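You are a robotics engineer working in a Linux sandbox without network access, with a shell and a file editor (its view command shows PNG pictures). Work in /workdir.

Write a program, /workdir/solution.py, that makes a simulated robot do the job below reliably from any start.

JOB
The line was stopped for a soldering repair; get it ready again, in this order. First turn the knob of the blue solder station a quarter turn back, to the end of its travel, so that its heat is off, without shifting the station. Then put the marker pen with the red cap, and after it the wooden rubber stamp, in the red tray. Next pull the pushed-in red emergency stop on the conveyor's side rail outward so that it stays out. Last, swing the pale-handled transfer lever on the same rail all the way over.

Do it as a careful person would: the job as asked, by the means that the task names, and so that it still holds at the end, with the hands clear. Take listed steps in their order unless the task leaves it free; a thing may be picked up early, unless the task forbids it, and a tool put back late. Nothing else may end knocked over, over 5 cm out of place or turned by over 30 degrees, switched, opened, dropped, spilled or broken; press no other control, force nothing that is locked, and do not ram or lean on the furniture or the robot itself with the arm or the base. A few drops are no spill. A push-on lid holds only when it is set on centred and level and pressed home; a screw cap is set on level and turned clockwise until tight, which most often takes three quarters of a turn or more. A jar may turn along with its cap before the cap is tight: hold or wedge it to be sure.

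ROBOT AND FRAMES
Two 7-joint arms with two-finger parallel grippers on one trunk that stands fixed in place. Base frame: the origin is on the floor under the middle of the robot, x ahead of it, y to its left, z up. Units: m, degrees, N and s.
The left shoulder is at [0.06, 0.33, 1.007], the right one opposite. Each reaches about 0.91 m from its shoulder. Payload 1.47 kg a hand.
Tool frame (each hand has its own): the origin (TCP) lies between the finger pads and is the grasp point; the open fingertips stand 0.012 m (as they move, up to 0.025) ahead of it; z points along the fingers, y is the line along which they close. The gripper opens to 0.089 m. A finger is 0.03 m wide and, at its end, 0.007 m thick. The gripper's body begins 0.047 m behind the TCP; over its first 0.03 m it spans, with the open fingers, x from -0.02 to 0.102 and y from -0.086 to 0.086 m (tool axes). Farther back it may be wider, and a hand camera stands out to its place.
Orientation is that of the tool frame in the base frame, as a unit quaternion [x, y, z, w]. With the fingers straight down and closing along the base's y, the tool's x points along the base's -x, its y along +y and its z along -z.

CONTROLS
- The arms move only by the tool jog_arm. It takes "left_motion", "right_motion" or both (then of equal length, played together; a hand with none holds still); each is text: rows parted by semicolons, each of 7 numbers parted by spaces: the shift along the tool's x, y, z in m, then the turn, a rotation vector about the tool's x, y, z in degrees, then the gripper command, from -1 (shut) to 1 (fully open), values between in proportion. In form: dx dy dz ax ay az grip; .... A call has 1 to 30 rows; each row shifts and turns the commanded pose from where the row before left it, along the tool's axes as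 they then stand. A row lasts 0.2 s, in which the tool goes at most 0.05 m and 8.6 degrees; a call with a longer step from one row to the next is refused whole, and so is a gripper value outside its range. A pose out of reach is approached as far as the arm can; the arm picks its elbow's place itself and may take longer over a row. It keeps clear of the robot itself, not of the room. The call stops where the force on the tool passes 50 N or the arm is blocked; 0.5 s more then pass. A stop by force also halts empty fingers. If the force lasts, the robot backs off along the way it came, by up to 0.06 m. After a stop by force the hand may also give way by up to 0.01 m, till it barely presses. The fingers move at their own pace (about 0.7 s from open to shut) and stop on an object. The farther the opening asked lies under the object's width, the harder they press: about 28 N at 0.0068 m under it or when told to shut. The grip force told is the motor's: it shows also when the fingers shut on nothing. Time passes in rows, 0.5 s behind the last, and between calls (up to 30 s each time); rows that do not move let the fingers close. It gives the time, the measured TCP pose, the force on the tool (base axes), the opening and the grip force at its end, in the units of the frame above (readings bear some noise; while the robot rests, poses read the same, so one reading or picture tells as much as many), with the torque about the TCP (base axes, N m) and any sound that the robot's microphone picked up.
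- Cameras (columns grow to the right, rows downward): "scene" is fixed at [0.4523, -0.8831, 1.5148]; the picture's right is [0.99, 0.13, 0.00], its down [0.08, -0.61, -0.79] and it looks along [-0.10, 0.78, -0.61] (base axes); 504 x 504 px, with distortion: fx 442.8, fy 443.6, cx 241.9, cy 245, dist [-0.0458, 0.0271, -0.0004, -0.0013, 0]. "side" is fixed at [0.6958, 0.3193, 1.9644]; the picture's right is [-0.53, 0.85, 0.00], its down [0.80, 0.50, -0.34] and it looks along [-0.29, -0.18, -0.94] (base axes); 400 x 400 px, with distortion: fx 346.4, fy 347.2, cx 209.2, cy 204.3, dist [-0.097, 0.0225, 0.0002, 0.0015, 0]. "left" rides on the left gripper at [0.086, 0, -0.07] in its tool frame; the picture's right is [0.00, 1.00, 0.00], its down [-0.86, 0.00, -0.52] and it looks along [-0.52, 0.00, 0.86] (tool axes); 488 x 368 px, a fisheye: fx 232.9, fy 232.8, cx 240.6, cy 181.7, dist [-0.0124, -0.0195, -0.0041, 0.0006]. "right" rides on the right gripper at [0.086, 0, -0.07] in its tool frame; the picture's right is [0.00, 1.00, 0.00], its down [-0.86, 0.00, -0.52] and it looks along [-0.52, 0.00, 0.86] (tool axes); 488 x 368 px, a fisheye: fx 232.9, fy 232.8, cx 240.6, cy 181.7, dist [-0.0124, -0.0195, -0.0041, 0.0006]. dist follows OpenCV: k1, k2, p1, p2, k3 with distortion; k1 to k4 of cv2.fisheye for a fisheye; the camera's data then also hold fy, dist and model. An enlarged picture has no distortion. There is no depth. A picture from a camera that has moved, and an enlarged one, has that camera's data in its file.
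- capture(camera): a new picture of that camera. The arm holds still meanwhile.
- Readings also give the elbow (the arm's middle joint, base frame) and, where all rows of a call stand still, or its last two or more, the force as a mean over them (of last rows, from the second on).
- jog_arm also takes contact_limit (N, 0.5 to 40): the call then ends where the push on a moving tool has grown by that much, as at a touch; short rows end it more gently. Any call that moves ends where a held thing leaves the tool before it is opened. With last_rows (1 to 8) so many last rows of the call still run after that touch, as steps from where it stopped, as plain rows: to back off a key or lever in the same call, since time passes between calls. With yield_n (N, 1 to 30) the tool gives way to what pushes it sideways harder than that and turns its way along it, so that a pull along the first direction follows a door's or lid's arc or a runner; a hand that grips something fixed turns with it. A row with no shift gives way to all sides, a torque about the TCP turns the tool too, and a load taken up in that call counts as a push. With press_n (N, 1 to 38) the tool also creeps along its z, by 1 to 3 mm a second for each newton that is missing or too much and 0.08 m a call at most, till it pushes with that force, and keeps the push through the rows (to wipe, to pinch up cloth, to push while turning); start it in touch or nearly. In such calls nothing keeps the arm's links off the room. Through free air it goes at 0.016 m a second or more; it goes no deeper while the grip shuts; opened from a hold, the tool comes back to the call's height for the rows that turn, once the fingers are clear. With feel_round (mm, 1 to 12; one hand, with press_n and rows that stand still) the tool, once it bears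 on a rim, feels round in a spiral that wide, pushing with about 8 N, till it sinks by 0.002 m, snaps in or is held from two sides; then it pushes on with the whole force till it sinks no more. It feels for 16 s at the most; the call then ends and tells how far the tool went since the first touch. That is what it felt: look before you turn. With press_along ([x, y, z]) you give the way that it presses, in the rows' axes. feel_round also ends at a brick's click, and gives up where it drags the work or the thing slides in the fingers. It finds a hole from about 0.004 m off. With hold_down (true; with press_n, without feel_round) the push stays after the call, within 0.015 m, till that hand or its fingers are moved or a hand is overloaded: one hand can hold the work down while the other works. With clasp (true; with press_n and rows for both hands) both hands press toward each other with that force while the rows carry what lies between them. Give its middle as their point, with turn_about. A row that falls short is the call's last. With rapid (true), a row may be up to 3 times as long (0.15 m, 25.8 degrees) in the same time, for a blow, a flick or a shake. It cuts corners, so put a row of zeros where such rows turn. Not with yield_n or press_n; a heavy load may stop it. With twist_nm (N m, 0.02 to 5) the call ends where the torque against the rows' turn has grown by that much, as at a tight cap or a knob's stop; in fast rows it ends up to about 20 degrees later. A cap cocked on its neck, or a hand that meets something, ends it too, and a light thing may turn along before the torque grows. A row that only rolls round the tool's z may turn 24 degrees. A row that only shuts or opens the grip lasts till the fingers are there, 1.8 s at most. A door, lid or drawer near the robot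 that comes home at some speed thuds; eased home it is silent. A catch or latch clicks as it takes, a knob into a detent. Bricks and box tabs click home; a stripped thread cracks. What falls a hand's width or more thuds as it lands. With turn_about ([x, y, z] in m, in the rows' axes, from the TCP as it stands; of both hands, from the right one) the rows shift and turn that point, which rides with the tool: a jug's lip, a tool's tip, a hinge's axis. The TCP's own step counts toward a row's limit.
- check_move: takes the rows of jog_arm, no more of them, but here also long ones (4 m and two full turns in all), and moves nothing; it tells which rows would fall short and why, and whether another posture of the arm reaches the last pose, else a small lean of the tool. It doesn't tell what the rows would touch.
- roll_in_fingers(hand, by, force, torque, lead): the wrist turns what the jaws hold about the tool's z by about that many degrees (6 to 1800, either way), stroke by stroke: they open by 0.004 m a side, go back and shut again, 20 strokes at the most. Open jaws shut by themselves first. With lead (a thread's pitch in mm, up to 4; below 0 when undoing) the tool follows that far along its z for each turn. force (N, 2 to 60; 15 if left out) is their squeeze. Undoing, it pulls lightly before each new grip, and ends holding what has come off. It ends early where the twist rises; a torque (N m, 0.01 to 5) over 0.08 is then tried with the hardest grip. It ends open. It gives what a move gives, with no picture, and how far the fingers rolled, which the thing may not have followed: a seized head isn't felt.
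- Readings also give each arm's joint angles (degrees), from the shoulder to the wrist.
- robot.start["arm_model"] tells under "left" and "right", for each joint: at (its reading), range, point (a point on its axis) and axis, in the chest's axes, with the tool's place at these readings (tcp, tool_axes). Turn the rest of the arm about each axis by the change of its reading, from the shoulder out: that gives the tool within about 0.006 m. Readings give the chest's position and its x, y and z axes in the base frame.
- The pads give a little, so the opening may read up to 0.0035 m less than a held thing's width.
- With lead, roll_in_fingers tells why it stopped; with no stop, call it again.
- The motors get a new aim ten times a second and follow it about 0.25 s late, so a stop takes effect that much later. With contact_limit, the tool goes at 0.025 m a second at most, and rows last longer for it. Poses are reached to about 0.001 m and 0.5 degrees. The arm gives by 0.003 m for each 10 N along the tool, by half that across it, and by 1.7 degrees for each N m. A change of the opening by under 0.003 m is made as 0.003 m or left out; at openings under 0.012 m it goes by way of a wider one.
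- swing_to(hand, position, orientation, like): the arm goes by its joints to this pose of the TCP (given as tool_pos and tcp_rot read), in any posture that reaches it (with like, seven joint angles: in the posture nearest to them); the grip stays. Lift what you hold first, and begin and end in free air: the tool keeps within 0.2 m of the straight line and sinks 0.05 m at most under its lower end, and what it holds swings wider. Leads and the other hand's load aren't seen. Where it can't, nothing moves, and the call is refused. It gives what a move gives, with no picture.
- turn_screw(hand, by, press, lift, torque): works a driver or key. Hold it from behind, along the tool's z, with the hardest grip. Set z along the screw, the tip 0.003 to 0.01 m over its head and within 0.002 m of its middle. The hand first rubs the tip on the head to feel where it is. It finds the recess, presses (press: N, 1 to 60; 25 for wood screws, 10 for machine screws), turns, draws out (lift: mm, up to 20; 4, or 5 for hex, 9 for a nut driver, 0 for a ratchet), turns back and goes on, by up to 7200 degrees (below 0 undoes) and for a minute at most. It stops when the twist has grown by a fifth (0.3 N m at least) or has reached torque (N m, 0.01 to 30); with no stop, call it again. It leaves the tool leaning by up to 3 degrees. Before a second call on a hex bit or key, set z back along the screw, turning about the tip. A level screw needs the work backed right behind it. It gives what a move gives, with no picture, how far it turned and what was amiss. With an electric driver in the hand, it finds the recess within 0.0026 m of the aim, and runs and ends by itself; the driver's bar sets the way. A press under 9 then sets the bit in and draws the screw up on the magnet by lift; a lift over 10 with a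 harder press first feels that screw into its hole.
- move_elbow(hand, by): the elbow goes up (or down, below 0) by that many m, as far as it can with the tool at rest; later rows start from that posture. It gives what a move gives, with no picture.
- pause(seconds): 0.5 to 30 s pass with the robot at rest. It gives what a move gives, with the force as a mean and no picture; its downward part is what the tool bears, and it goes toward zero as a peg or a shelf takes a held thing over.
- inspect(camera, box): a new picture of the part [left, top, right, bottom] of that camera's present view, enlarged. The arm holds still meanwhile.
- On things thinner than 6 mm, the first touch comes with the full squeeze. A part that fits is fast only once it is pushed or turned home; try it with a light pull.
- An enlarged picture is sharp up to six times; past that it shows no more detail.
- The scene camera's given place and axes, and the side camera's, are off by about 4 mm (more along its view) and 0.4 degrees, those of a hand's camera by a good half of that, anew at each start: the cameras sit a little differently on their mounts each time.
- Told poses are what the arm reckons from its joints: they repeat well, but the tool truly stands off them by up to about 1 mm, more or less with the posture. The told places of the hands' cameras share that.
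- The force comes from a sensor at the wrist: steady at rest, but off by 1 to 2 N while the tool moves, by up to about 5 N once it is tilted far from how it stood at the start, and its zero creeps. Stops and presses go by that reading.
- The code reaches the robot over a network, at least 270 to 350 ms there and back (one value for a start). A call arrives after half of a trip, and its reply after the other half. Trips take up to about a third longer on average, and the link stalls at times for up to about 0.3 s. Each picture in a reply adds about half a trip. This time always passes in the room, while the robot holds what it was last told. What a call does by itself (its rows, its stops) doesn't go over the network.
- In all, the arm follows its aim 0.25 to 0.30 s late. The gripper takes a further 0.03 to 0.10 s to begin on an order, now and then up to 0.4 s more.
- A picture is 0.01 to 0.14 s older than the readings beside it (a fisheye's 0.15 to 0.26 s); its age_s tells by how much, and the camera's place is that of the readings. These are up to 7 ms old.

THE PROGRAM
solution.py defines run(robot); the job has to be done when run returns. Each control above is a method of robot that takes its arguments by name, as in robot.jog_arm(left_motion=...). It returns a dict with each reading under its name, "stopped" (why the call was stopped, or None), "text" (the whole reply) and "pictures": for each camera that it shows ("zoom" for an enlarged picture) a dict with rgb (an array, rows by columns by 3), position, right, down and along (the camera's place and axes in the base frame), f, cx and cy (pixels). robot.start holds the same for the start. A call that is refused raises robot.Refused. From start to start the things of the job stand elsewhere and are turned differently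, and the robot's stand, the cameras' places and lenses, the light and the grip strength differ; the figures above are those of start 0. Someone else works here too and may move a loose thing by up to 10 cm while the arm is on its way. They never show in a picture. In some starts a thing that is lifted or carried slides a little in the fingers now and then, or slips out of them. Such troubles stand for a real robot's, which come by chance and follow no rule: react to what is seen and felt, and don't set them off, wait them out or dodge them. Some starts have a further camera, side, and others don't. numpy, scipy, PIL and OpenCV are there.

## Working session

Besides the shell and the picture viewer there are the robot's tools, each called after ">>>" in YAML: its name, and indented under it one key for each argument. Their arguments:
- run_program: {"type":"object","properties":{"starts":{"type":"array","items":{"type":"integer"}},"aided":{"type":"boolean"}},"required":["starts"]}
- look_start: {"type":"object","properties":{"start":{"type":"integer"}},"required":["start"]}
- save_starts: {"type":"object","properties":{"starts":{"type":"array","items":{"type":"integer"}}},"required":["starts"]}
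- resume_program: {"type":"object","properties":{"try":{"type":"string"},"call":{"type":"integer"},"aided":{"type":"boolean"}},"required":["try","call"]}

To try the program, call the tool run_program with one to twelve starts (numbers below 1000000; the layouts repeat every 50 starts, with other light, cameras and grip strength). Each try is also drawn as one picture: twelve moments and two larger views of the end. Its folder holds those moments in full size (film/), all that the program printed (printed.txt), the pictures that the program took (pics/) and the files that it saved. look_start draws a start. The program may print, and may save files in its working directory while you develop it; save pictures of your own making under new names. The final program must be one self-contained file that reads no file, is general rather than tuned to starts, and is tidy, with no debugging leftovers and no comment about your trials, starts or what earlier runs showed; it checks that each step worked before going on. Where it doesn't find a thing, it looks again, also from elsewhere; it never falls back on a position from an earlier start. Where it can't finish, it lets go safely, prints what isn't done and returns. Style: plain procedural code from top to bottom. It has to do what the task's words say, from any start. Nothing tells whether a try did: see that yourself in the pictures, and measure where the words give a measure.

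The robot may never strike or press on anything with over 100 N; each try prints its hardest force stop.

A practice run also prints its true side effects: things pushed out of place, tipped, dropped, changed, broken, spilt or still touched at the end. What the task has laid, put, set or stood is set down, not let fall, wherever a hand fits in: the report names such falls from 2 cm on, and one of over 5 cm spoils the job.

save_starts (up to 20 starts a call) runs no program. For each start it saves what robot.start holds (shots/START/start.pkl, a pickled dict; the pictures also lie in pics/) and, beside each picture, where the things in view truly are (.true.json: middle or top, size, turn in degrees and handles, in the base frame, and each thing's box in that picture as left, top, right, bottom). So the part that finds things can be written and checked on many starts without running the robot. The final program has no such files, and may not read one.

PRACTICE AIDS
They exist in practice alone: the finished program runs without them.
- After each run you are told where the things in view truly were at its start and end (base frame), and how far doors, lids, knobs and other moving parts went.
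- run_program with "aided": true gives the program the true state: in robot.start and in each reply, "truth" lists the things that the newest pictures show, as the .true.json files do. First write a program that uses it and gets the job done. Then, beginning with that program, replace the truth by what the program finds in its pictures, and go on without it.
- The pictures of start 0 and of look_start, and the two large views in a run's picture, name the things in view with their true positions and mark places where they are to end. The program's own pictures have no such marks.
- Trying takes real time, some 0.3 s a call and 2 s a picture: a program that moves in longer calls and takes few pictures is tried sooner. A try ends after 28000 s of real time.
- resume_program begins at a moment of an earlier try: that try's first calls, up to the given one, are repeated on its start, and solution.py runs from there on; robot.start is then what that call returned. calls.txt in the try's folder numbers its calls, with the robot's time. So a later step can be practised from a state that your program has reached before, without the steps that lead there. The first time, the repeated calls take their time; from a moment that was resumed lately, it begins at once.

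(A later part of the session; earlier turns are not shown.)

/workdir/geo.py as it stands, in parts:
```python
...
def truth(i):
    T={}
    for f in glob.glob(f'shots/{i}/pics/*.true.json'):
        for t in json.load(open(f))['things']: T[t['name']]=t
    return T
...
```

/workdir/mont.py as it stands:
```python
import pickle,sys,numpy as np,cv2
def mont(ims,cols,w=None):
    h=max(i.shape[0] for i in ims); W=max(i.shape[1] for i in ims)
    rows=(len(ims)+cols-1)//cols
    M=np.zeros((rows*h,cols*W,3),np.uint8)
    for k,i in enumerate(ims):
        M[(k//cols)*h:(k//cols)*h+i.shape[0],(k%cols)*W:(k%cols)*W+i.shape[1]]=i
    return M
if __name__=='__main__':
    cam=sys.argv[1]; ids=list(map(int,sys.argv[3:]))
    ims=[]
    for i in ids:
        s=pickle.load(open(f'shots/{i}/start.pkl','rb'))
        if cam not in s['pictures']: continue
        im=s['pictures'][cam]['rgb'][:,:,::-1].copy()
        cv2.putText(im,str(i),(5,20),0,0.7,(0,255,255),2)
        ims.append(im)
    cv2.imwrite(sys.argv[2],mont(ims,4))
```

View /workdir/v/a.png

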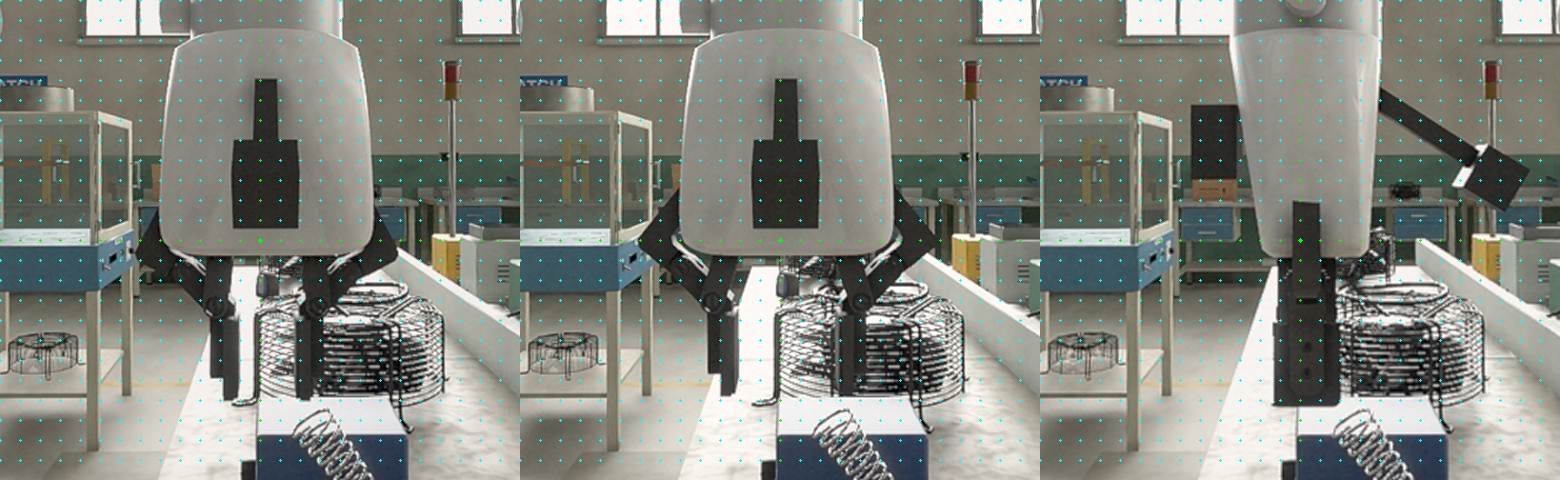

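```bash
cd /workdir && ls -la . src runs && cat src/a_head.py && cat src/b_see.py
```

```text
.:
total 104
drwxr-xr-x  8 agent agent 4096 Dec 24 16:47 .
drwxr-xr-x 22 root  root  4096 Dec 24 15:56 ..
-rw-r--r--  1 agent agent 2000 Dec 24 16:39 c1.py
-rw-r--r--  1 agent agent  988 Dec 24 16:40 c2.py
-rw-r--r--  1 agent agent 2889 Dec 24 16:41 c3.py
-rw-r--r--  1 agent agent 2533 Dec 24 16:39 cal.pkl
-rw-r--r--  1 agent agent 2664 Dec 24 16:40 dev.py
-rw-r--r--  1 agent agent 3047 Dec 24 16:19 explore2.py
-rw-r--r--  1 agent agent 1555 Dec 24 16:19 geo.py
-rw-r--r--  1 agent agent 1045 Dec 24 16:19 k2.py
-rw-r--r--  1 agent agent 1928 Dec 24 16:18 kin.py
-rw-r--r--  1 agent agent 1751 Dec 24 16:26 lib1.py
-rw-r--r--  1 agent agent  913 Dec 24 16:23 m1.py
-rw-r--r--  1 agent agent  274 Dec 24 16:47 m2.py
-rw-r--r--  1 agent agent  383 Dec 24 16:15 mf.py
-rw-r--r--  1 agent agent  715 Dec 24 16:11 mont.py
drwxr-xr-x  2 agent agent 4096 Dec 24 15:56 pics
drwxr-xr-x  6 agent agent 4096 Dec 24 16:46 runs
drwxr-xr-x 22 agent agent 4096 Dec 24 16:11 shots
-rw-r--r--  1 agent agent 2227 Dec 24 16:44 solution.py
drwxr-xr-x  2 agent agent 4096 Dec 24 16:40 src
drwxr-xr-x  3 agent agent 4096 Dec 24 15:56 start0
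-rw-r--r--  1 agent agent  660 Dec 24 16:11 summ.py
-rw-r--r--  1 agent agent 2877 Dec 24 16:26 t3.py
-rw-r--r--  1 agent agent  476 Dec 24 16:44 t4.py
drwxr-xr-x  2 agent agent 4096 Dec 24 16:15 v

runs:
total 24
drwxr-xr-x 6 agent agent 4096 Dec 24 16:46 .
drwxr-xr-x 8 agent agent 4096 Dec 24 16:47 ..
drwxr-xr-x 4 agent agent 4096 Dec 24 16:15 002_start0
drwxr-xr-x 4 agent agent 4096 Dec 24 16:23 003_start0
drwxr-xr-x 4 agent agent 4096 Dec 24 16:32 004_start6
drwxr-xr-x 4 agent agent 4096 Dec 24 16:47 005_start0

src:
total 32
drwxr-xr-x 2 agent agent 4096 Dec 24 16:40 .
drwxr-xr-x 8 agent agent 4096 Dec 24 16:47 ..
-rw-r--r-- 1 agent agent 4656 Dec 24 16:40 a_head.py
-rw-r--r-- 1 agent agent 5809 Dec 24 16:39 b_see.py
-rw-r--r-- 1 agent agent 4423 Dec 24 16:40 c_find.py
"""Gets the line ready: heat off, marker and stamp into the tray, stop pulled out, lever swung over.

Things are found in the hand cameras' pictures by fitting their outlines to colour. The left hand
works on the bench, the right hand on the conveyor's rail. Lengths are in m, angles in degrees.
"""
from types import SimpleNamespace

import cv2
import numpy as np
from scipy.spatial.transform import Rotation

X, Y, Z = np.eye(3)
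DOWN = np.diag([-1.0, 1.0, -1.0])
OPEN = 0.089
BENCH_GUESS = 0.765


# ---------------------------------------------------------------- geometry

def turn(axis, degrees):
    """Rotation matrix about a unit axis."""
    x, y, z = axis
    cross = np.array([[0.0, -z, y], [z, 0.0, -x], [-y, x, 0.0]])
    angle = np.radians(degrees)
    return np.eye(3) + np.sin(angle) * cross + (1 - np.cos(angle)) * cross @ cross


def turn_between(first, second):
    """Rotation vector (degrees, base axes) from one orientation to another."""
    return Rotation.from_matrix(second @ first.T).as_rotvec(degrees=True)


def wrap(degrees):
    return (degrees + 180) % 360 - 180


def bearing(vector):
    return np.degrees(np.arctan2(vector[1], vector[0]))


def length(vector):
    return float(np.linalg.norm(vector))


def block(xs, ys, zs):
    return np.array([[x, y, z] for x in xs for y in ys for z in zs], float)


def lathe(axis, profile):
    """Rings round the x or z axis; the profile lists (place along the axis, radius)."""
    angles = np.linspace(0, 2 * np.pi, 20, endpoint=False)
    ring = np.outer(np.cos(angles), Y) + np.outer(np.sin(angles), np.cross(axis, Y))
    return np.vstack([along * axis + radius * ring for along, radius in profile])


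# ---------------------------------------------------------------- the things, as convex coloured parts

# Origin on the bench under the knob's foot, x pointing into the front panel.
STATION = [("blue", block((0, 0.146), (-0.153, -0.067), (0, 0.018))),
           ("yellow", block((0.011, 0.071), (-0.143, -0.079), (0.018, 0.023))),
           ("blue", block((0, 0.146), (-0.057, 0.057), (0.003, 0.086)))]
KNOB_HEIGHT, KNOB_LENGTH = 0.028, 0.018
KNOB = [("black", lathe(X, [(-KNOB_LENGTH, 0.0115), (-0.0165, 0.0125), (0, 0.013)]))]
# Origin in the middle of the underside, x along the long side.
TRAY_INSIDE, TRAY_OUTSIDE, TRAY_FLOOR, TRAY_RIM = (0.096, 0.066), (0.105, 0.075), 0.004, 0.05
TRAY = [("red", np.vstack([block((-0.1, 0.1), (-0.07, 0.07), (0,)),
                           block((-0.1045, 0.1045), (-0.0745, 0.0745), (0.046, TRAY_RIM))]))]
# Origin in the middle, x toward the cap.
MARKER_RADIUS = 0.009
MARKER = [("red", lathe(X, [(-0.0675, 0.008), (-0.06, 0.008)])),
          ("red", lathe(X, [(0.021, 0.009), (0.064, 0.009), (0.0675, 0.006)])),
          ("white", lathe(X, [(-0.06, 0.0082), (0.019, 0.0082)]))]
# Origin in the middle of the rubber, x along the block, z up the handle.
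STAMP_GRIP = 0.061
STAMP = [("wood", np.vstack([block((-0.031, 0.031), (-0.016, 0.016), (0.003, 0.017)),
                             block((-0.028, 0.028), (-0.013, 0.013), (0.021,))])),
         ("wood", lathe(Z, [(0.02, 0.007), (0.04, 0.007)])),
         ("wood", lathe(Z, [(0.038, 0.007), (0.054, 0.0155), (0.068, 0.0155), (0.077, 0.009)]))]
# Origin in the middle of the cap's top, x along the rail.
STOP_TRAVEL = 0.012
STOP = [("red", np.vstack([block((-0.042, 0.042), (-0.022, 0.022), (0,)),
                           block((-0.043, 0.043), (-0.027, 0.027), (-0.006, -0.019))])),
        ("red", block((-0.0515, -0.047), (-0.02, 0.02), (-0.006, -0.05))),
        ("red", block((0.047, 0.0515), (-0.02, 0.02), (-0.006, -0.05)))]
# Origin on the pivot, z up the lever.
LEVER_THROW, LEVER_GRIP = 50, 0.15
LEVER = [("pale blue", lathe(Z, [(0.085, 0.012), (0.168, 0.012)]))]

# For the search: the parts, the half-width of a view that holds the thing, its ways of resting
# (orientation, origin's height over the bench) and its tell-tale patches (colour, middle, area range).
LEVEL = np.eye(3)
THINGS = {
    "solder station": (STATION, 0.22, [(LEVEL, 0)], [("blue", (0.073, -0.03, 0.04), 0.008, 0.09)]),
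    "tray": (TRAY, 0.2, [(LEVEL, 0)], [("red", (0, 0, 0.035), 0.006, 0.09)]),
    "marker": (MARKER, 0.13, [(LEVEL, MARKER_RADIUS)],
               [("red", (0.044, 0, 0), 0.0003, 0.0025), ("white", (-0.02, 0, 0), 0.0005, 0.003)]),
    "stamp": (STAMP, 0.1, [(LEVEL, 0), (turn(X, 90), 0.016), (turn(Y, 100), 0.031)],
              [("wood", (0, 0, 0.033), 0.0007, 0.009)]),
    "emergency stop": (STOP, 0.11, [(LEVEL, 0.02)], [("red", (0, 0, -0.01), 0.002, 0.016)]),
    "lever": (LEVER, 0.1, [(LEVEL, -0.065)], [("pale blue", (0, 0, 0.127), 0.0003, 0.008)]),
}


# ---------------------------------------------------------------- seeing

def project(picture, points):
    """Pixels of base-frame points in a hand camera's picture, fisheye or enlarged."""
    axes = np.array([picture["right"], picture["down"], picture["along"]])
    x, y, z = np.moveaxis((points - picture["position"]) @ axes.T, -1, 0)
    if picture.get("model") == "fisheye":
        radius = np.hypot(x, y) + 1e-9
        angle = np.arctan2(radius, z)
        scale = angle * np.polyval([*picture["dist"][::-1], 1], angle ** 2) / radius
    else:
        scale = 1 / np.maximum(z, 1e-6)
    return (picture["f"] * x * scale + picture["cx"],
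            picture.get("fy", picture["f"]) * y * scale + picture["cy"])


def ramp(value, edge, width):
    """From -1 well below the edge to 1 well above it."""
    return np.clip((value - edge) / width, -1, 1)


def colour_evidence(rgb):
    """For each colour, how far each pixel speaks for it (1) or against it (-1)."""
    logs = np.log(rgb + 0.02)
    warm, golden = logs[..., 0] - logs[..., 1], logs[..., 1] - logs[..., 2]
    tint, bright = warm + golden, rgb.max(axis=2)
    rules = {
        "red": [ramp(warm, 0.45, 0.15), ramp(-golden, -0.35, 0.1)],
        "blue": [ramp(-tint, 0.1, 0.1), ramp(-golden, 0.05, 0.05)],
        "yellow": [ramp(golden, 0.5, 0.15), ramp(-warm, -0.35, 0.1)],
        "wood": [ramp(tint, 0.28, 0.06), ramp(golden, 0.13, 0.04), ramp(-golden, -0.5, 0.1),
                 ramp(-warm, -0.55, 0.1)],
        "white": [ramp(-tint, -0.095, 0.04), ramp(tint, -0.15, 0.05), ramp(bright, 0.55, 0.15)],
        "pale blue": [ramp(-warm, 0.02, 0.03), ramp(tint, -0.35, 0.08), ramp(bright, 0.4, 0.1)],
        "black": [ramp(-bright, -0.55, 0.15), ramp(tint, -0.25, 0.15)],
    }
    return {name: np.min(terms, axis=0) for name, terms in rules.items()}


def plan_view(picture, centre, reach, size=200):
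    """The picture laid onto the level plane through centre, as colour evidence; rows run along x."""
    step = 2 * reach / size
    offsets = (np.arange(size) - (size - 1) / 2) * step
    columns, rows = project(picture, centre + offsets[:, None, None] * X + offsets[None, :, None] * Y)
    columns, rows = columns.astype(np.float32), rows.astype(np.float32)
    evidence = colour_evidence(cv2.remap(picture["balanced"], columns, rows, cv2.INTER_LINEAR))
    known = cv2.remap(picture["free"], columns, rows, cv2.INTER_NEAREST)
    return SimpleNamespace(eye=picture["position"], centre=centre, step=step, size=size, known=known,
                           evidence={name: value * known for name, value in evidence.items()})


def paint(view, parts, pose):
    """Picture of a thing at a pose in a plan view: each pixel holds the number of its part, or 0."""
    labels = np.zeros((view.size, view.size), np.uint8)
    for number, (_, points) in enumerate(parts, 1):
        rays = points @ pose[1].T + pose[0] - view.eye
        scale = (view.centre[2] - view.eye[2]) / np.minimum(rays[:, 2:], -0.005)
        spots = (view.eye + rays * scale - view.centre)[:, 1::-1] / view.step + (view.size - 1) / 2
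        hull = cv2.convexHull(np.round(np.clip(spots, -2000, 2000) * 16).astype(np.int32))
        cv2.fillConvexPoly(labels, hull, number, shift=4)
    return labels


def gain(views, parts, pose):
    """Area of the right colour less area of the wrong colour under a thing's outline."""
    total = 0.0
    for view in views:
        labels = paint(view, parts, pose)
        for number, (colour, _) in enumerate(parts, 1):
            total += float(view.evidence[colour][labels == number].sum()) * view.step ** 2
    return total


def likeness(views, parts, pose):
    """How well a thing explains its poorest view: each colour fills its parts and ends at them."""
    marks = []
    for view in views:
        labels = paint(view, parts, pose)
        inside = (labels > 0).astype(np.uint8)
        near, far = (cv2.dilate(inside, np.ones((width, width), np.uint8)) for width in (7, 19))
        border = (far > near) & (view.known > 0)
        if view.known[inside > 0].sum() <= 0.3 * inside.sum() or not border.any():
            return -1.0
        for colour in {colour for colour, _ in parts}:
            numbers = [number for number, part in enumerate(parts, 1) if part[0] == colour]
            area = np.isin(labels, numbers) & (view.known > 0)
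            if area.sum() > 20:
                marks.append(float(np.mean(view.evidence[colour][area] > 0)))
        marks.append(1 - float(np.mean(view.evidence[parts[-1][0]][border] > 0)))
    return min(marks)


def climb(score, start, steps, rounds=5):
    """Pattern search for the values with the highest score; a step of 0 keeps that value."""
    best, steps = np.array(start, float), np.array(steps, float)
    top = score(best)
    for _ in range(rounds):
        for _ in range(25):
            before = best
            for move in np.diag(steps)[steps > 0]:
                for trial in (best + move, best - move):
                    value = score(trial)
                    if value > top:
                        best, top = trial, value
                        break
            if best is before:
                break
            onward = 2 * best - before
            value = score(onward)
            if value > top:
                best, top = onward, value
        steps /= 2
    return best


def moved(pose, change):
    """A pose shifted by change[:3] and turned about the vertical by change[3]."""
    return pose[0] + change[:3], turn(Z, change[3]) @ pose[1]


def refine(views, parts, pose, steps, rounds=5):
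    """The pose nearby that fits the views best; steps are for x, y, z and the turn."""
    change = climb(lambda trial: gain(views, parts, moved(pose, trial)), np.zeros(4), steps, rounds)
    return moved(pose, change)
```

```bash
cd /workdir && cat src/c_find.py && cat dev.py && cat c2.py && cat geo.py && cat kin.py && cat lib1.py && cat t3.py && cat mf.py
```

```text
def patches(view, colour, smallest, largest):
    """Middles of the patches of a colour whose area is within bounds, the largest first."""
    mask = cv2.morphologyEx((view.evidence[colour] > 0).astype(np.uint8), cv2.MORPH_OPEN, np.ones((2, 2)))
    _, _, stats, middles = cv2.connectedComponentsWithStats(mask)
    areas = stats[:, cv2.CC_STAT_AREA] * view.step ** 2
    offsets = (middles[:, ::-1] - view.size / 2) * view.step
    return [view.centre + [*offsets[index], 0] for index in np.argsort(-areas)
            if index > 0 and smallest < areas[index] < largest][:5]


def spot(picture, name, bench, centre, reach):
    """Pose of the named thing within a square round centre, or None if the picture doesn't show it."""
    parts, size, rests, telltales = THINGS[name]
    best, best_mark = None, 0.62
    for colour, middle, smallest, largest in telltales:
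        height = bench + rests[0][1] + middle[2]
        wide = plan_view(picture, np.array([*centre[:2], height]), reach, int(reach / 0.0015))
        for point in patches(wide, colour, smallest, largest):
            views = [plan_view(picture, point, size)]
            for rest, lift in rests:
                guesses = []
                for yaw in range(0, 360, 15):
                    rotation = turn(Z, yaw) @ rest
                    origin = point - rotation @ middle
                    guesses.append((np.array([*origin[:2], bench + lift]), rotation))
                guesses.sort(key=lambda guess: -gain(views, parts, guess))
                fits = [refine(views, parts, guess, (0.008, 0.008, 0, 8), 4) for guess in guesses[:3]]
                pose = max(fits, key=lambda fit: gain(views, parts, fit))
                mark = likeness(views, parts, pose)
                if mark > best_mark:
                    best, best_mark = pose, mark
            if best_mark > 0.9:
                return best
    return best


def finger_contrast(picture, brightness, tool, offset):
    """How sharply the open fingertips' edges show where a camera this far off its place would see them."""
    shares = np.linspace(0.1, 0.9, 10)[:, None]
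    total = 0.0
    for side in (-1, 1):
        corners = np.array([[0.015, 0.0524, -0.0044], [0.015, 0.0524, 0.0116], [0.015, 0.0448, 0.0116],
                            [-0.015, 0.0448, 0.0116], [-0.015, 0.0448, -0.0164]]) * [1, side, 1]
        edges = np.array([first + shares * (second - first) for first, second in zip(corners, corners[1:])])
        pixels = np.stack(project(picture, tool[0] + (edges - offset) @ tool[1].T), axis=-1)
        along = np.gradient(pixels, axis=1)
        outward = 1.2 * side * along[..., ::-1] * [-1, 1] / np.linalg.norm(along, axis=2, keepdims=True)
        outer, inner = (cv2.remap(brightness, (pixels + sign * outward).astype(np.float32), None,
                                  cv2.INTER_LINEAR) for sign in (1, -1))
        total += float(np.mean(outer - inner))
    return total


def calibrate(picture, tool):
    """A hand camera's true offset on its mount, from the open fingertips, and its white, from the gripper."""
    rgb = picture["rgb"].astype(np.float32)
    brightness = cv2.GaussianBlur(rgb.max(axis=2), (0, 0), 0.8)
    grid = np.linspace(-0.006, 0.006, 9)
    first = max(block(grid, grid, grid), key=lambda offset: finger_contrast(picture, brightness, tool, offset))
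    offset = climb(lambda offset: finger_contrast(picture, brightness, tool, offset), first, [0.001] * 3)
    middle = rgb.shape[1] // 2
    white = np.median(rgb[-18:-2, middle - 50:middle + 50], axis=(0, 1))
    return offset, white / white.max()


def prepare(picture, tool, offset, white):
    """Corrects the camera's place, balances the colours and masks out the gripper."""
    rgb = cv2.GaussianBlur(picture["rgb"].astype(np.float32), (0, 0), 0.6) / white
    bright = rgb.max(axis=2)
    rgb /= np.percentile(bright[bright > 8], 70)
    free = np.ones(bright.shape, np.float32)
    if picture.get("model") == "fisheye":
        below = (np.arange(len(rgb))[:, None] - picture["cy"]) / picture["f"]
        grey = rgb.min(axis=2) > 0.6 * rgb.max(axis=2)
        gripper = (below > 0.57) | ((below > 0) & grey & (rgb.max(axis=2) < 0.42)) | (bright < 8)
        free -= cv2.dilate(gripper.astype(np.uint8), np.ones((3, 3), np.uint8))
    return {**picture, "position": picture["position"] + tool[1] @ offset,
            "balanced": rgb.astype(np.float32), "free": free}

import glob,sys
src=''.join(open(f).read() for f in sorted(glob.glob('/workdir/src/[a-c]_*.py')))
exec(compile(src,'src','exec'))
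import geo,pickle,time
from mont import mont
np.set_printoptions(precision=4,suppress=True,linewidth=170)
def showview(view,parts,pose,pic,scale=2,txt=''):
    o=(np.arange(view.size)-(view.size-1)/2)*view.step
    c,r=project(pic,view.centre+o[:,None,None]*X+o[None,:,None]*Y)
    im=cv2.remap(pic['rgb'],c.astype(np.float32),r.astype(np.float32),cv2.INTER_LINEAR)[:,:,::-1].copy()
    ev=cv2.cvtColor(((view.evidence[parts[-1][0]]+1)*127).astype(np.uint8),cv2.COLOR_GRAY2BGR)
    out=[]
    for a in (im,ev):
        a=cv2.resize(a,None,fx=scale,fy=scale,interpolation=cv2.INTER_NEAREST)
        if pose is not None:
            l=cv2.resize(paint(view,parts,pose),None,fx=scale,fy=scale,interpolation=cv2.INTER_NEAREST)
            for k in range(1,len(parts)+1):
                cs,_=cv2.findContours((l==k).astype(np.uint8),cv2.RETR_LIST,cv2.CHAIN_APPROX_NONE); cv2.drawContours(a,cs,-1,(0,255,0),1)
        out.append(a)
    out=np.hstack(out); cv2.putText(out,txt,(3,12),0,0.42,(0,255,255),1)
    return out
def tool(s,h): return np.array(s[h+'_tool_pos']),Rotation.from_quat(s[h+'_tcp_rot']).as_matrix()
_c={}
def cal(i,h):
    if (i,h) not in _c: s=geo.start(i); _c[i,h]=calibrate(s['pictures'][h],tool(s,h))
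    return _c[i,h]
def startpic(i,h):
    s=geo.start(i); return prepare(s['pictures'][h],tool(s,h),*cal(i,h))
def toolof(pic):
    A=np.array([pic['right'],pic['down'],pic['along']]); B=np.array([[0,1,0],[-0.855,0,-0.518],[-0.518,0,0.855]])
    return (None,A.T@B)
def runcal(run,h):
    if (run,h) not in _c:
        p=geo.loadpic(glob.glob(f'runs/{run}*/pics/000_{h}.png')[0]); R=toolof(p)[1]
        _c[run,h]=calibrate(p,(p['position']-R@CAM,R))
    return _c[run,h]
def _cam():
    s=geo.start(1);p,R=tool(s,'left'); return R.T@(s['pictures']['left']['position']-p)
CAM=_cam()
def runpic(run,n,h):
    p=geo.loadpic(glob.glob(f'runs/{run}*/pics/{n:03d}_*.png')[0]); return prepare(p,toolof(p),*runcal(run,h))
def truepose(T,name):
    if name=='solder station': return np.array(T['solder station heat knob']['pivot'])-0.028*Z,np.eye(3)
    if name=='tray': t=T['red reject tray']; return np.array([*t.get('top',t.get('centre'))[:2],0.765]),turn(Z,t['yaw'])
    if name=='marker': t=T['marker pen']; return np.array(t['centre']),turn(Z,t['yaw'])
    if name=='stamp': t=T['rubber stamp']; return np.array([*t['centre'][:2],0.765]),turn(Z,t['yaw'])
    if name=='emergency stop': return np.array(T[name]['centre'])+0.011*Z,turn(Z,90)
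    if name=='lever': return np.array(T['transfer lever']['pivot']),np.eye(3)
from dev import *
print(CAM)
ims=[]
for i in range(20):
    T=geo.truth(i); line='%2d'%i
    for name in THINGS:
        h='right' if name in('emergency stop','lever') else 'left'
        pic=startpic(i,h); t0=time.time()
        pose=spot(pic,name,0.765,*((np.array([0.62,0.28]),0.5) if h=='left' else (np.array([0.35,-0.35]),0.3)))
        dt=time.time()-t0; tp=truepose(T,name); parts=THINGS[name][0]
        v=plan_view(pic,tp[0]+tp[1]@THINGS[name][3][0][1],THINGS[name][1])
        if pose is None: line+=' | %s NONE (%.2f)     '%(name[:4],likeness([v],parts,tp)); ims.append(showview(v,parts,tp,pic,1,f'{i} {name}'))
        else:
            e=turn_between(tp[1],pose[1]); yaw=e[2] if name in('marker','solder station') else wrap(2*e[2])/2
            line+=' | %s %4.0f %4.0f %4.0f%s %.2f %.1fs'%(name[:4],*((pose[0]-tp[0])[:2]*1000),yaw if name!='lever' else 0,' ' if pose[1][2,2]>0.9 else 'L',likeness([v],parts,pose),dt)
    print(line)
cv2.imwrite('v/a.png',mont(ims[:24],4))
import numpy as np,cv2,json,glob,pickle
def loadpic(f):
    d=json.load(open(f[:-4]+'.json')); d={k:(np.array(v) if isinstance(v,list) else v) for k,v in d.items()}
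    d['rgb']=cv2.imread(f)[:,:,::-1].copy(); return d
def truth(i):
    T={}
    for f in glob.glob(f'shots/{i}/pics/*.true.json'):
        for t in json.load(open(f))['things']: T[t['name']]=t
    return T
def start(i): return pickle.load(open(f'shots/{i}/start.pkl','rb'))
def project(c,P):
    A=np.array([c['right'],c['down'],c['along']]); v=(np.asarray(P,float)-c['position'])@A.T
    x,y,z=v[...,0],v[...,1],v[...,2]
    if c.get('model')=='fisheye':
        r=np.hypot(x,y)+1e-12; t=np.arctan2(r,z); k=c['dist']; td=t*(1+k[0]*t**2+k[1]*t**4+k[2]*t**6+k[3]*t**8); a,b=x/r*td,y/r*td
    else:
        a,b=x/z,y/z
        if 'dist' in c:
            k=c['dist']; r2=a*a+b*b; g=1+k[0]*r2+k[1]*r2*r2+k[4]*r2**3
            a,b=a*g+2*k[2]*a*b+k[3]*(r2+2*a*a),b*g+k[2]*(r2+2*b*b)+2*k[3]*a*b
    return np.stack([c['f']*a+c['cx'],c.get('fy',c['f'])*b+c['cy']],-1)
def ortho(c,o,u,v,nu,nv,res):
    U,V=np.meshgrid((np.arange(nu)-nu/2)*res,(np.arange(nv)-nv/2)*res)
    P=np.array(o)+U[...,None]*np.array(u)+V[...,None]*np.array(v)
    uv=project(c,P).astype(np.float32)
    im=cv2.remap(c['rgb'],uv[...,0],uv[...,1],cv2.INTER_CUBIC)[:,:,::-1].copy()
    step=int(round(0.01/res))
    for i in range(nu//2%step,nu,step):
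        for j in range(nv//2%step,nv,step): cv2.circle(im,(i,j),2 if (i==nu//2 and j==nv//2) else 1,(0,255,0) if (i==nu//2 or j==nv//2) else (255,255,0),-1)
    return im
import numpy as np,pickle
from scipy.spatial.transform import Rotation as Rot
def rot(a,deg):
    a=np.asarray(a,float); a=a/np.linalg.norm(a); t=np.radians(deg)
    K=np.array([[0,-a[2],a[1]],[a[2],0,-a[0]],[-a[1],a[0],0]])
    return np.eye(3)+np.sin(t)*K+(1-np.cos(t))*K@K
def load(i,h):
    s=pickle.load(open(f'shots/{i}/start.pkl','rb')); m=s['arm_model'][h]
    c=np.array(s['chest position'])
    return dict(at=np.array(m['at']),ax=np.array(m['axis']),pt=np.array(m['point'])+c,tcp=np.array(m['tcp'])+c,R=np.array(m['tool_axes']).T,rng=np.array(m['range']))
def fk(m,q):
    R=np.eye(3);t=np.zeros(3);A=[];P=[]
    for i in range(7):
        A.append(R@m['ax'][i]);P.append(R@m['pt'][i]+t)
        Ri=rot(m['ax'][i],q[i]-m['at'][i]); t=R@(m['pt'][i]-Ri@m['pt'][i])+t; R=R@Ri
    return R@m['tcp']+t,R@m['R'],np.array(A),np.array(P)
def ik(m,p,R,q0,it=60,pull=0.1):
    q=np.array(q0,float); q0=q.copy()
    for k in range(it):
        pp,RR,A,P=fk(m,q)
        e=np.r_[p-pp,0.25*Rot.from_matrix(R@RR.T).as_rotvec()]
        if np.linalg.norm(e)<2e-4: break
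        J=np.vstack([np.cross(A,pp-P).T,0.25*A.T])
        dq=np.degrees(J.T@np.linalg.solve(J@J.T+1e-4*np.eye(6),e))
        dq*=min(1,20/np.abs(dq).max())
        q=np.clip(q+dq,m['rng'][:,0]+1,m['rng'][:,1]-1)
    return q,np.linalg.norm(e)
DOWN=np.diag([-1.,1,-1])
if __name__=='__main__':
    np.set_printoptions(precision=3,suppress=True,linewidth=160)
    m=load(0,'left'); r=load(0,'right')
    print(fk(m,[56.0, -71.8, -89.2, 143.4, -87.4, 52.2, -157.9])[:2])
    for mm in (m,r):
        p,R,A,P=fk(mm,np.zeros(7)); print(p,R,A,P,sep='\n')
    for q4 in (-3,0,10,20,30,60,90,120,140,150,160,170,181):
        q=m['at'].copy();q[3]=q4;P=fk(m,q)[3];print(q4,np.linalg.norm(P[5]-P[1]).round(3),end='; ')
    print()
    for i in range(0,20,3):
        s=pickle.load(open(f'shots/{i}/start.pkl','rb'));print(s['left_joint angles'],s['right_joint angles'])
import numpy as np
from scipy.spatial.transform import Rotation as Rot
np.set_printoptions(precision=4,suppress=True,linewidth=170)
X,Y,Z=np.eye(3)
DOWN=np.diag([-1.,1,-1])
S={}
def rot(a,d): return Rot.from_rotvec(np.radians(d)*np.asarray(a,float)).as_matrix()
def pose(h): r=S['r']; return np.array(r[h+'_tool_pos']), Rot.from_quat(r[h+'_tcp_rot']).as_matrix()
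def show(h,tag,p=None,R=None):
    r=S['r']; p1,R1=pose(h)
    T={t['name']:t for t in r.get('truth',[])}
    ex=''
    for n in S.get('watch',[]):
        if n in T: ex+=' %s=%s'%(n[-6:],T[n].get('now',T[n].get('centre')))
    snd=[l for l in r['text'].split('\n') if 'sound' in l or 'heard' in l]
    print(tag,'t',r['time_s'],'p',p1 if p is None else (p1-p),'' if R is None else np.degrees(Rot.from_matrix(R1@R.T).as_rotvec()).round(1),'F',r[h+'_ft_force'],'M',r[h+'_moment'],'w',r[h+'_gripper_width'],r[h+'_finger_force'],r['stopped'],ex,snd)
def go(h,way,w,step=0.04,ang=8,still=0,tag='go',**kw):
    p0,R0=pose(h); out=[]; g=np.clip(2*w/0.089-1,-1,1)
    for p1,R1 in way:
        rv=Rot.from_matrix(R0.T@R1).as_rotvec()
        n=int(max(1,np.ceil(np.linalg.norm(p1-p0)/step),np.ceil(np.degrees(np.linalg.norm(rv))/ang)))
        for i in range(n):
            R=R0@Rot.from_rotvec(rv*i/n).as_matrix()
            out.append(' '.join('%.5f'%v for v in [*(R.T@(p1-p0)/n),*np.degrees(rv/n),g]))
        p0,R0=p1,R1
    out+=['0 0 0 0 0 0 %.4f'%g]*still
    S['r']=S['robot'].jog_arm(**{h+'_motion':';'.join(out)},**kw)
    show(h,tag,*(way[-1] if way else ()))
def swing(h,p,R,like):
    S['r']=S['robot'].swing_to(hand=h,position=[float(v) for v in p],orientation=[float(v) for v in Rot.from_matrix(R).as_quat()],like=like)
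    show(h,'swing',p,R); print(S['r'][h+'_joint angles'])
def run(robot):
    S['r']=robot.start; S['robot']=robot
    T={t['name']:t for t in robot.start['truth']}
    k=np.array(T['solder station heat knob']['pivot']); S['watch']=['solder station heat knob','solder station']
    R0=rot(Y,-15)@DOWN; h='left'
    def kp(a,back=0): Ra=rot(X,a); return k+Ra@(np.array([-0.025,0,0.0143])-back*R0[:,2]), Ra@R0
    swing(h,*kp(0,0.17),[60,50,-88,145,80,58,95])
    robot.capture(camera=h)
    for a in (-22,22):
        go(h,[kp(a,0.05)],0.089); robot.inspect(camera=h,box=[171,112,311,252]); print(S['r'][h+'_joint angles'])
    go(h,[kp(20,0.02)],0.038)
    go(h,[kp(20)],0.038,step=0.004,contact_limit=4)
    robot.capture(camera=h)
    for s in range(3):
        go(h,[],0.027,still=2,tag='near')
        go(h,[],0.020,still=3,tag='close')
        if s==0: robot.capture(camera=h)
        for a in ((15,10,0,-20) if s==0 else (-20,) if s==1 else (16,12,8,4,0)):
            go(h,[kp(a)] if s!=1 else [kp(b) for b in range(15,-21,-5)],0.020,ang=5,still=2,tag='turn %d'%a)
        print(S['r'][h+'_joint angles'])
        go(h,[],0.034,still=2,tag='open')
        if s<2: go(h,[kp(a) for a in range(-15,21,5)],0.034,tag='back')
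    go(h,[kp(0,0.05)],0.05)
    print(S['r']['text'])
    robot.inspect(camera=h,box=[171,112,311,252])
    go(h,[kp(0,0.17)],0.089)
    h='right'; S['watch']=['emergency stop','transfer lever']
    e=np.array(T['emergency stop']['centre']); R=rot(Z,90)@DOWN
    swing(h,e+[0,0,0.22],R,[0,-20,0,120,0,80,90])
    robot.capture(camera=h)
    go(h,[(e+[0,0,0.05],R)],0.075)
    robot.capture(camera=h)
    go(h,[(e+[0,0,0.013],R)],0.075,step=0.005,contact_limit=4)
    print(S['r'][h+'_joint angles'])
    robot.capture(camera=h)
    go(h,[],0.0,still=4,tag='close')
    for i in range(7):
        p,_=pose(h)
        S['r']=robot.jog_arm(right_motion='0 0 -0.003 0 0 0 -1;0 0 0 0 0 0 -1;0 0 0 0 0 0 -1'); show(h,'pull')
        if S['r'][h+'_ft_force'][2]<-25: break
    S['r']=robot.jog_arm(right_motion='0 0 0 0 0 0 -1;0 0 0 0 0 0 -1;0 0 0 0 0 0 -1'); show(h,'zero')
    go(h,[],0.075,still=4,tag='open')
    go(h,[(e+[0,0,0.22],R)],0.089)
    robot.capture(camera=h)
    pv=np.array(T['transfer lever']['pivot'])
    def lp(a,r=0.185): Ra=rot(X,-a); return pv+Ra@(0.16*Z+(r-0.16)*(rot(X,15)@Z)), Ra@rot(X,15)@R
    go(h,[lp(0,0.3)],0.06)
    robot.capture(camera=h)
    go(h,[lp(0,0.21)],0.06)
    go(h,[lp(0,0.168)],0.06,step=0.005,contact_limit=4)
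    print(S['r'][h+'_joint angles'])
    go(h,[],0.0,still=4,tag='close')
    for a in (3,6,12,18,25,32,39,45,48,51,53,55):
        go(h,[lp(a,0.168)],0.0,still=2,tag='lever %d'%a)
        if np.linalg.norm(S['r'][h+'_ft_force'])>30: break
    print(S['r'][h+'_joint angles'])
    robot.capture(camera=h)
    go(h,[],0.06,still=4,tag='open')
    go(h,[lp(50,0.28)],0.06)
    robot.capture(camera=h)
    go(h,[lp(0,0.33)],0.089)
    robot.capture(camera=h)
import sys,cv2
from mont import mont
out=sys.argv[1]; cols=int(sys.argv[2]); sc=float(sys.argv[3])
ims=[]
for f in sys.argv[4:]:
    im=cv2.resize(cv2.imread(f),None,fx=sc,fy=sc,interpolation=cv2.INTER_CUBIC if sc>1 else cv2.INTER_AREA)
    cv2.putText(im,f.split('/')[1][-9:]+' '+f.split('/')[-1][:-4],(4,14),0,0.45,(0,255,255),1)
    ims.append(im)
cv2.imwrite(out,mont(ims,cols))
```

```bash
cd /workdir && python mf.py v/a.png 2 1.6 start0/pics/000_scene.png start0/pics/000_left.png start0/pics/000_right.png start0/pics/000_side.png && ls runs/*/pics && cat start0/pics/000_left.json && python - <<'E'
import geo,json
T=geo.truth(0)
for k,v in T.items(): print(json.dumps(v))
E
```

```text
runs/002_start0/pics:
000_left.json
000_left.png
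000_right.json
000_right.png
000_scene.json
000_scene.png
000_side.json
000_side.png
003_left.json
003_left.png
004_zoom.json
004_zoom.png
007_right.json
007_right.png
009_right.json
009_right.png
011_right.json
011_right.png
017_right.json
017_right.png

runs/003_start0/pics:
000_left.json
000_left.png
000_right.json
000_right.png
000_scene.json
000_scene.png
000_side.json
000_side.png
002_zoom.json
002_zoom.png
004_zoom.json
004_zoom.png
007_zoom.json
007_zoom.png
010_zoom.json
010_zoom.png
016_zoom.json
016_zoom.png
017_left.json
017_left.png
021_zoom.json
021_zoom.png
025_zoom.json
025_zoom.png
027_zoom.json
027_zoom.png
030_zoom.json
030_zoom.png
035_zoom.json
035_zoom.png
040_zoom.json
040_zoom.png
042_zoom.json
042_zoom.png
043_zoom.json
043_zoom.png

runs/004_start6/pics:
000_left.json
000_left.png
000_right.json
000_right.png
000_scene.json
000_scene.png
000_side.json
000_side.png
003_left.json
003_left.png
005_zoom.json
005_zoom.png
007_zoom.json
007_zoom.png
011_left.json
011_left.png
015_left.json
015_left.png
042_zoom.json
042_zoom.png
046_right.json
046_right.png
049_right.json
049_right.png
052_right.json
052_right.png
067_right.json
067_right.png
069_right.json
069_right.png
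089_right.json
089_right.png
093_right.json
093_right.png
095_right.json
095_right.png

runs/005_start0/pics:
000_left.json
000_left.png
000_right.json
000_right.png
000_scene.json
000_scene.png
000_side.json
000_side.png
005_zoom.json
005_zoom.png
007_zoom.json
007_zoom.png
010_zoom.json
010_zoom.png
{"position": [0.3274, 0.2095, 1.1344], "right": [-0.0034, 1.0, 0.0015], "down": [0.855, 0.0022, 0.5186], "along": [0.5186, 0.0031, -0.855], "f": 232.9, "cx": 240.6, "cy": 181.7, "fy": 232.8, "dist": [-0.0124, -0.0195, -0.0041, 0.0006], "model": "fisheye", "age_s": 0.196}{"name": "solder station heat knob", "centre": [0.48, 0.528, 0.793], "handles": [[0.479, 0.528, 0.793]], "moves": "turns", "axis": [1.0, 0.0, 0.0], "pivot": [0.489, 0.528, 0.793], "now": 90.0, "shut_open": [0.0, 270.0], "box": [396, 151, 410, 164]}
{"name": "marker pen", "centre": [0.534, 0.295, 0.774], "size": [0.135, 0.02, 0.018], "yaw": 163.0, "tilt": 0, "foot_top_z": [0.765, 0.783], "box": [270, 140, 308, 208]}
{"name": "red reject tray", "top": [0.807, 0.266, 0.769], "size": [0.184, 0.09], "yaw": 82.0}
{"name": "rubber stamp", "centre": [0.484, 0.13, 0.803], "size": [0.062, 0.032, 0.077], "yaw": 78.0, "tilt": 0, "foot_top_z": [0.765, 0.842], "handles": [[0.484, 0.13, 0.826]], "box": [175, 137, 214, 176]}
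{"name": "emergency stop", "centre": [0.35, -0.43, 0.774], "handles": [[0.35, -0.43, 0.778]], "moves": "slides", "axis": [0.0, 0.0, -1.0], "now": 0.012, "shut_open": [0.0, 0.012], "box": [-5, 98, 20, 132]}
{"name": "transfer lever", "centre": [0.338, -0.21, 0.822], "handles": [[0.338, -0.21, 0.835]], "moves": "turns", "axis": [-1.0, 0.0, 0.0], "pivot": [0.338, -0.21, 0.7], "now": 0.0, "shut_open": [0.0, 50.0], "box": [-2, 81, 57, 126]}
{"name": "solder station", "centre": [0.562, 0.48, 0.833], "size": [0.21, 0.146, 0.135], "yaw": -90.0, "tilt": 0, "foot_top_z": [0.765, 0.9], "box": [319, 152, 434, 243]}
```

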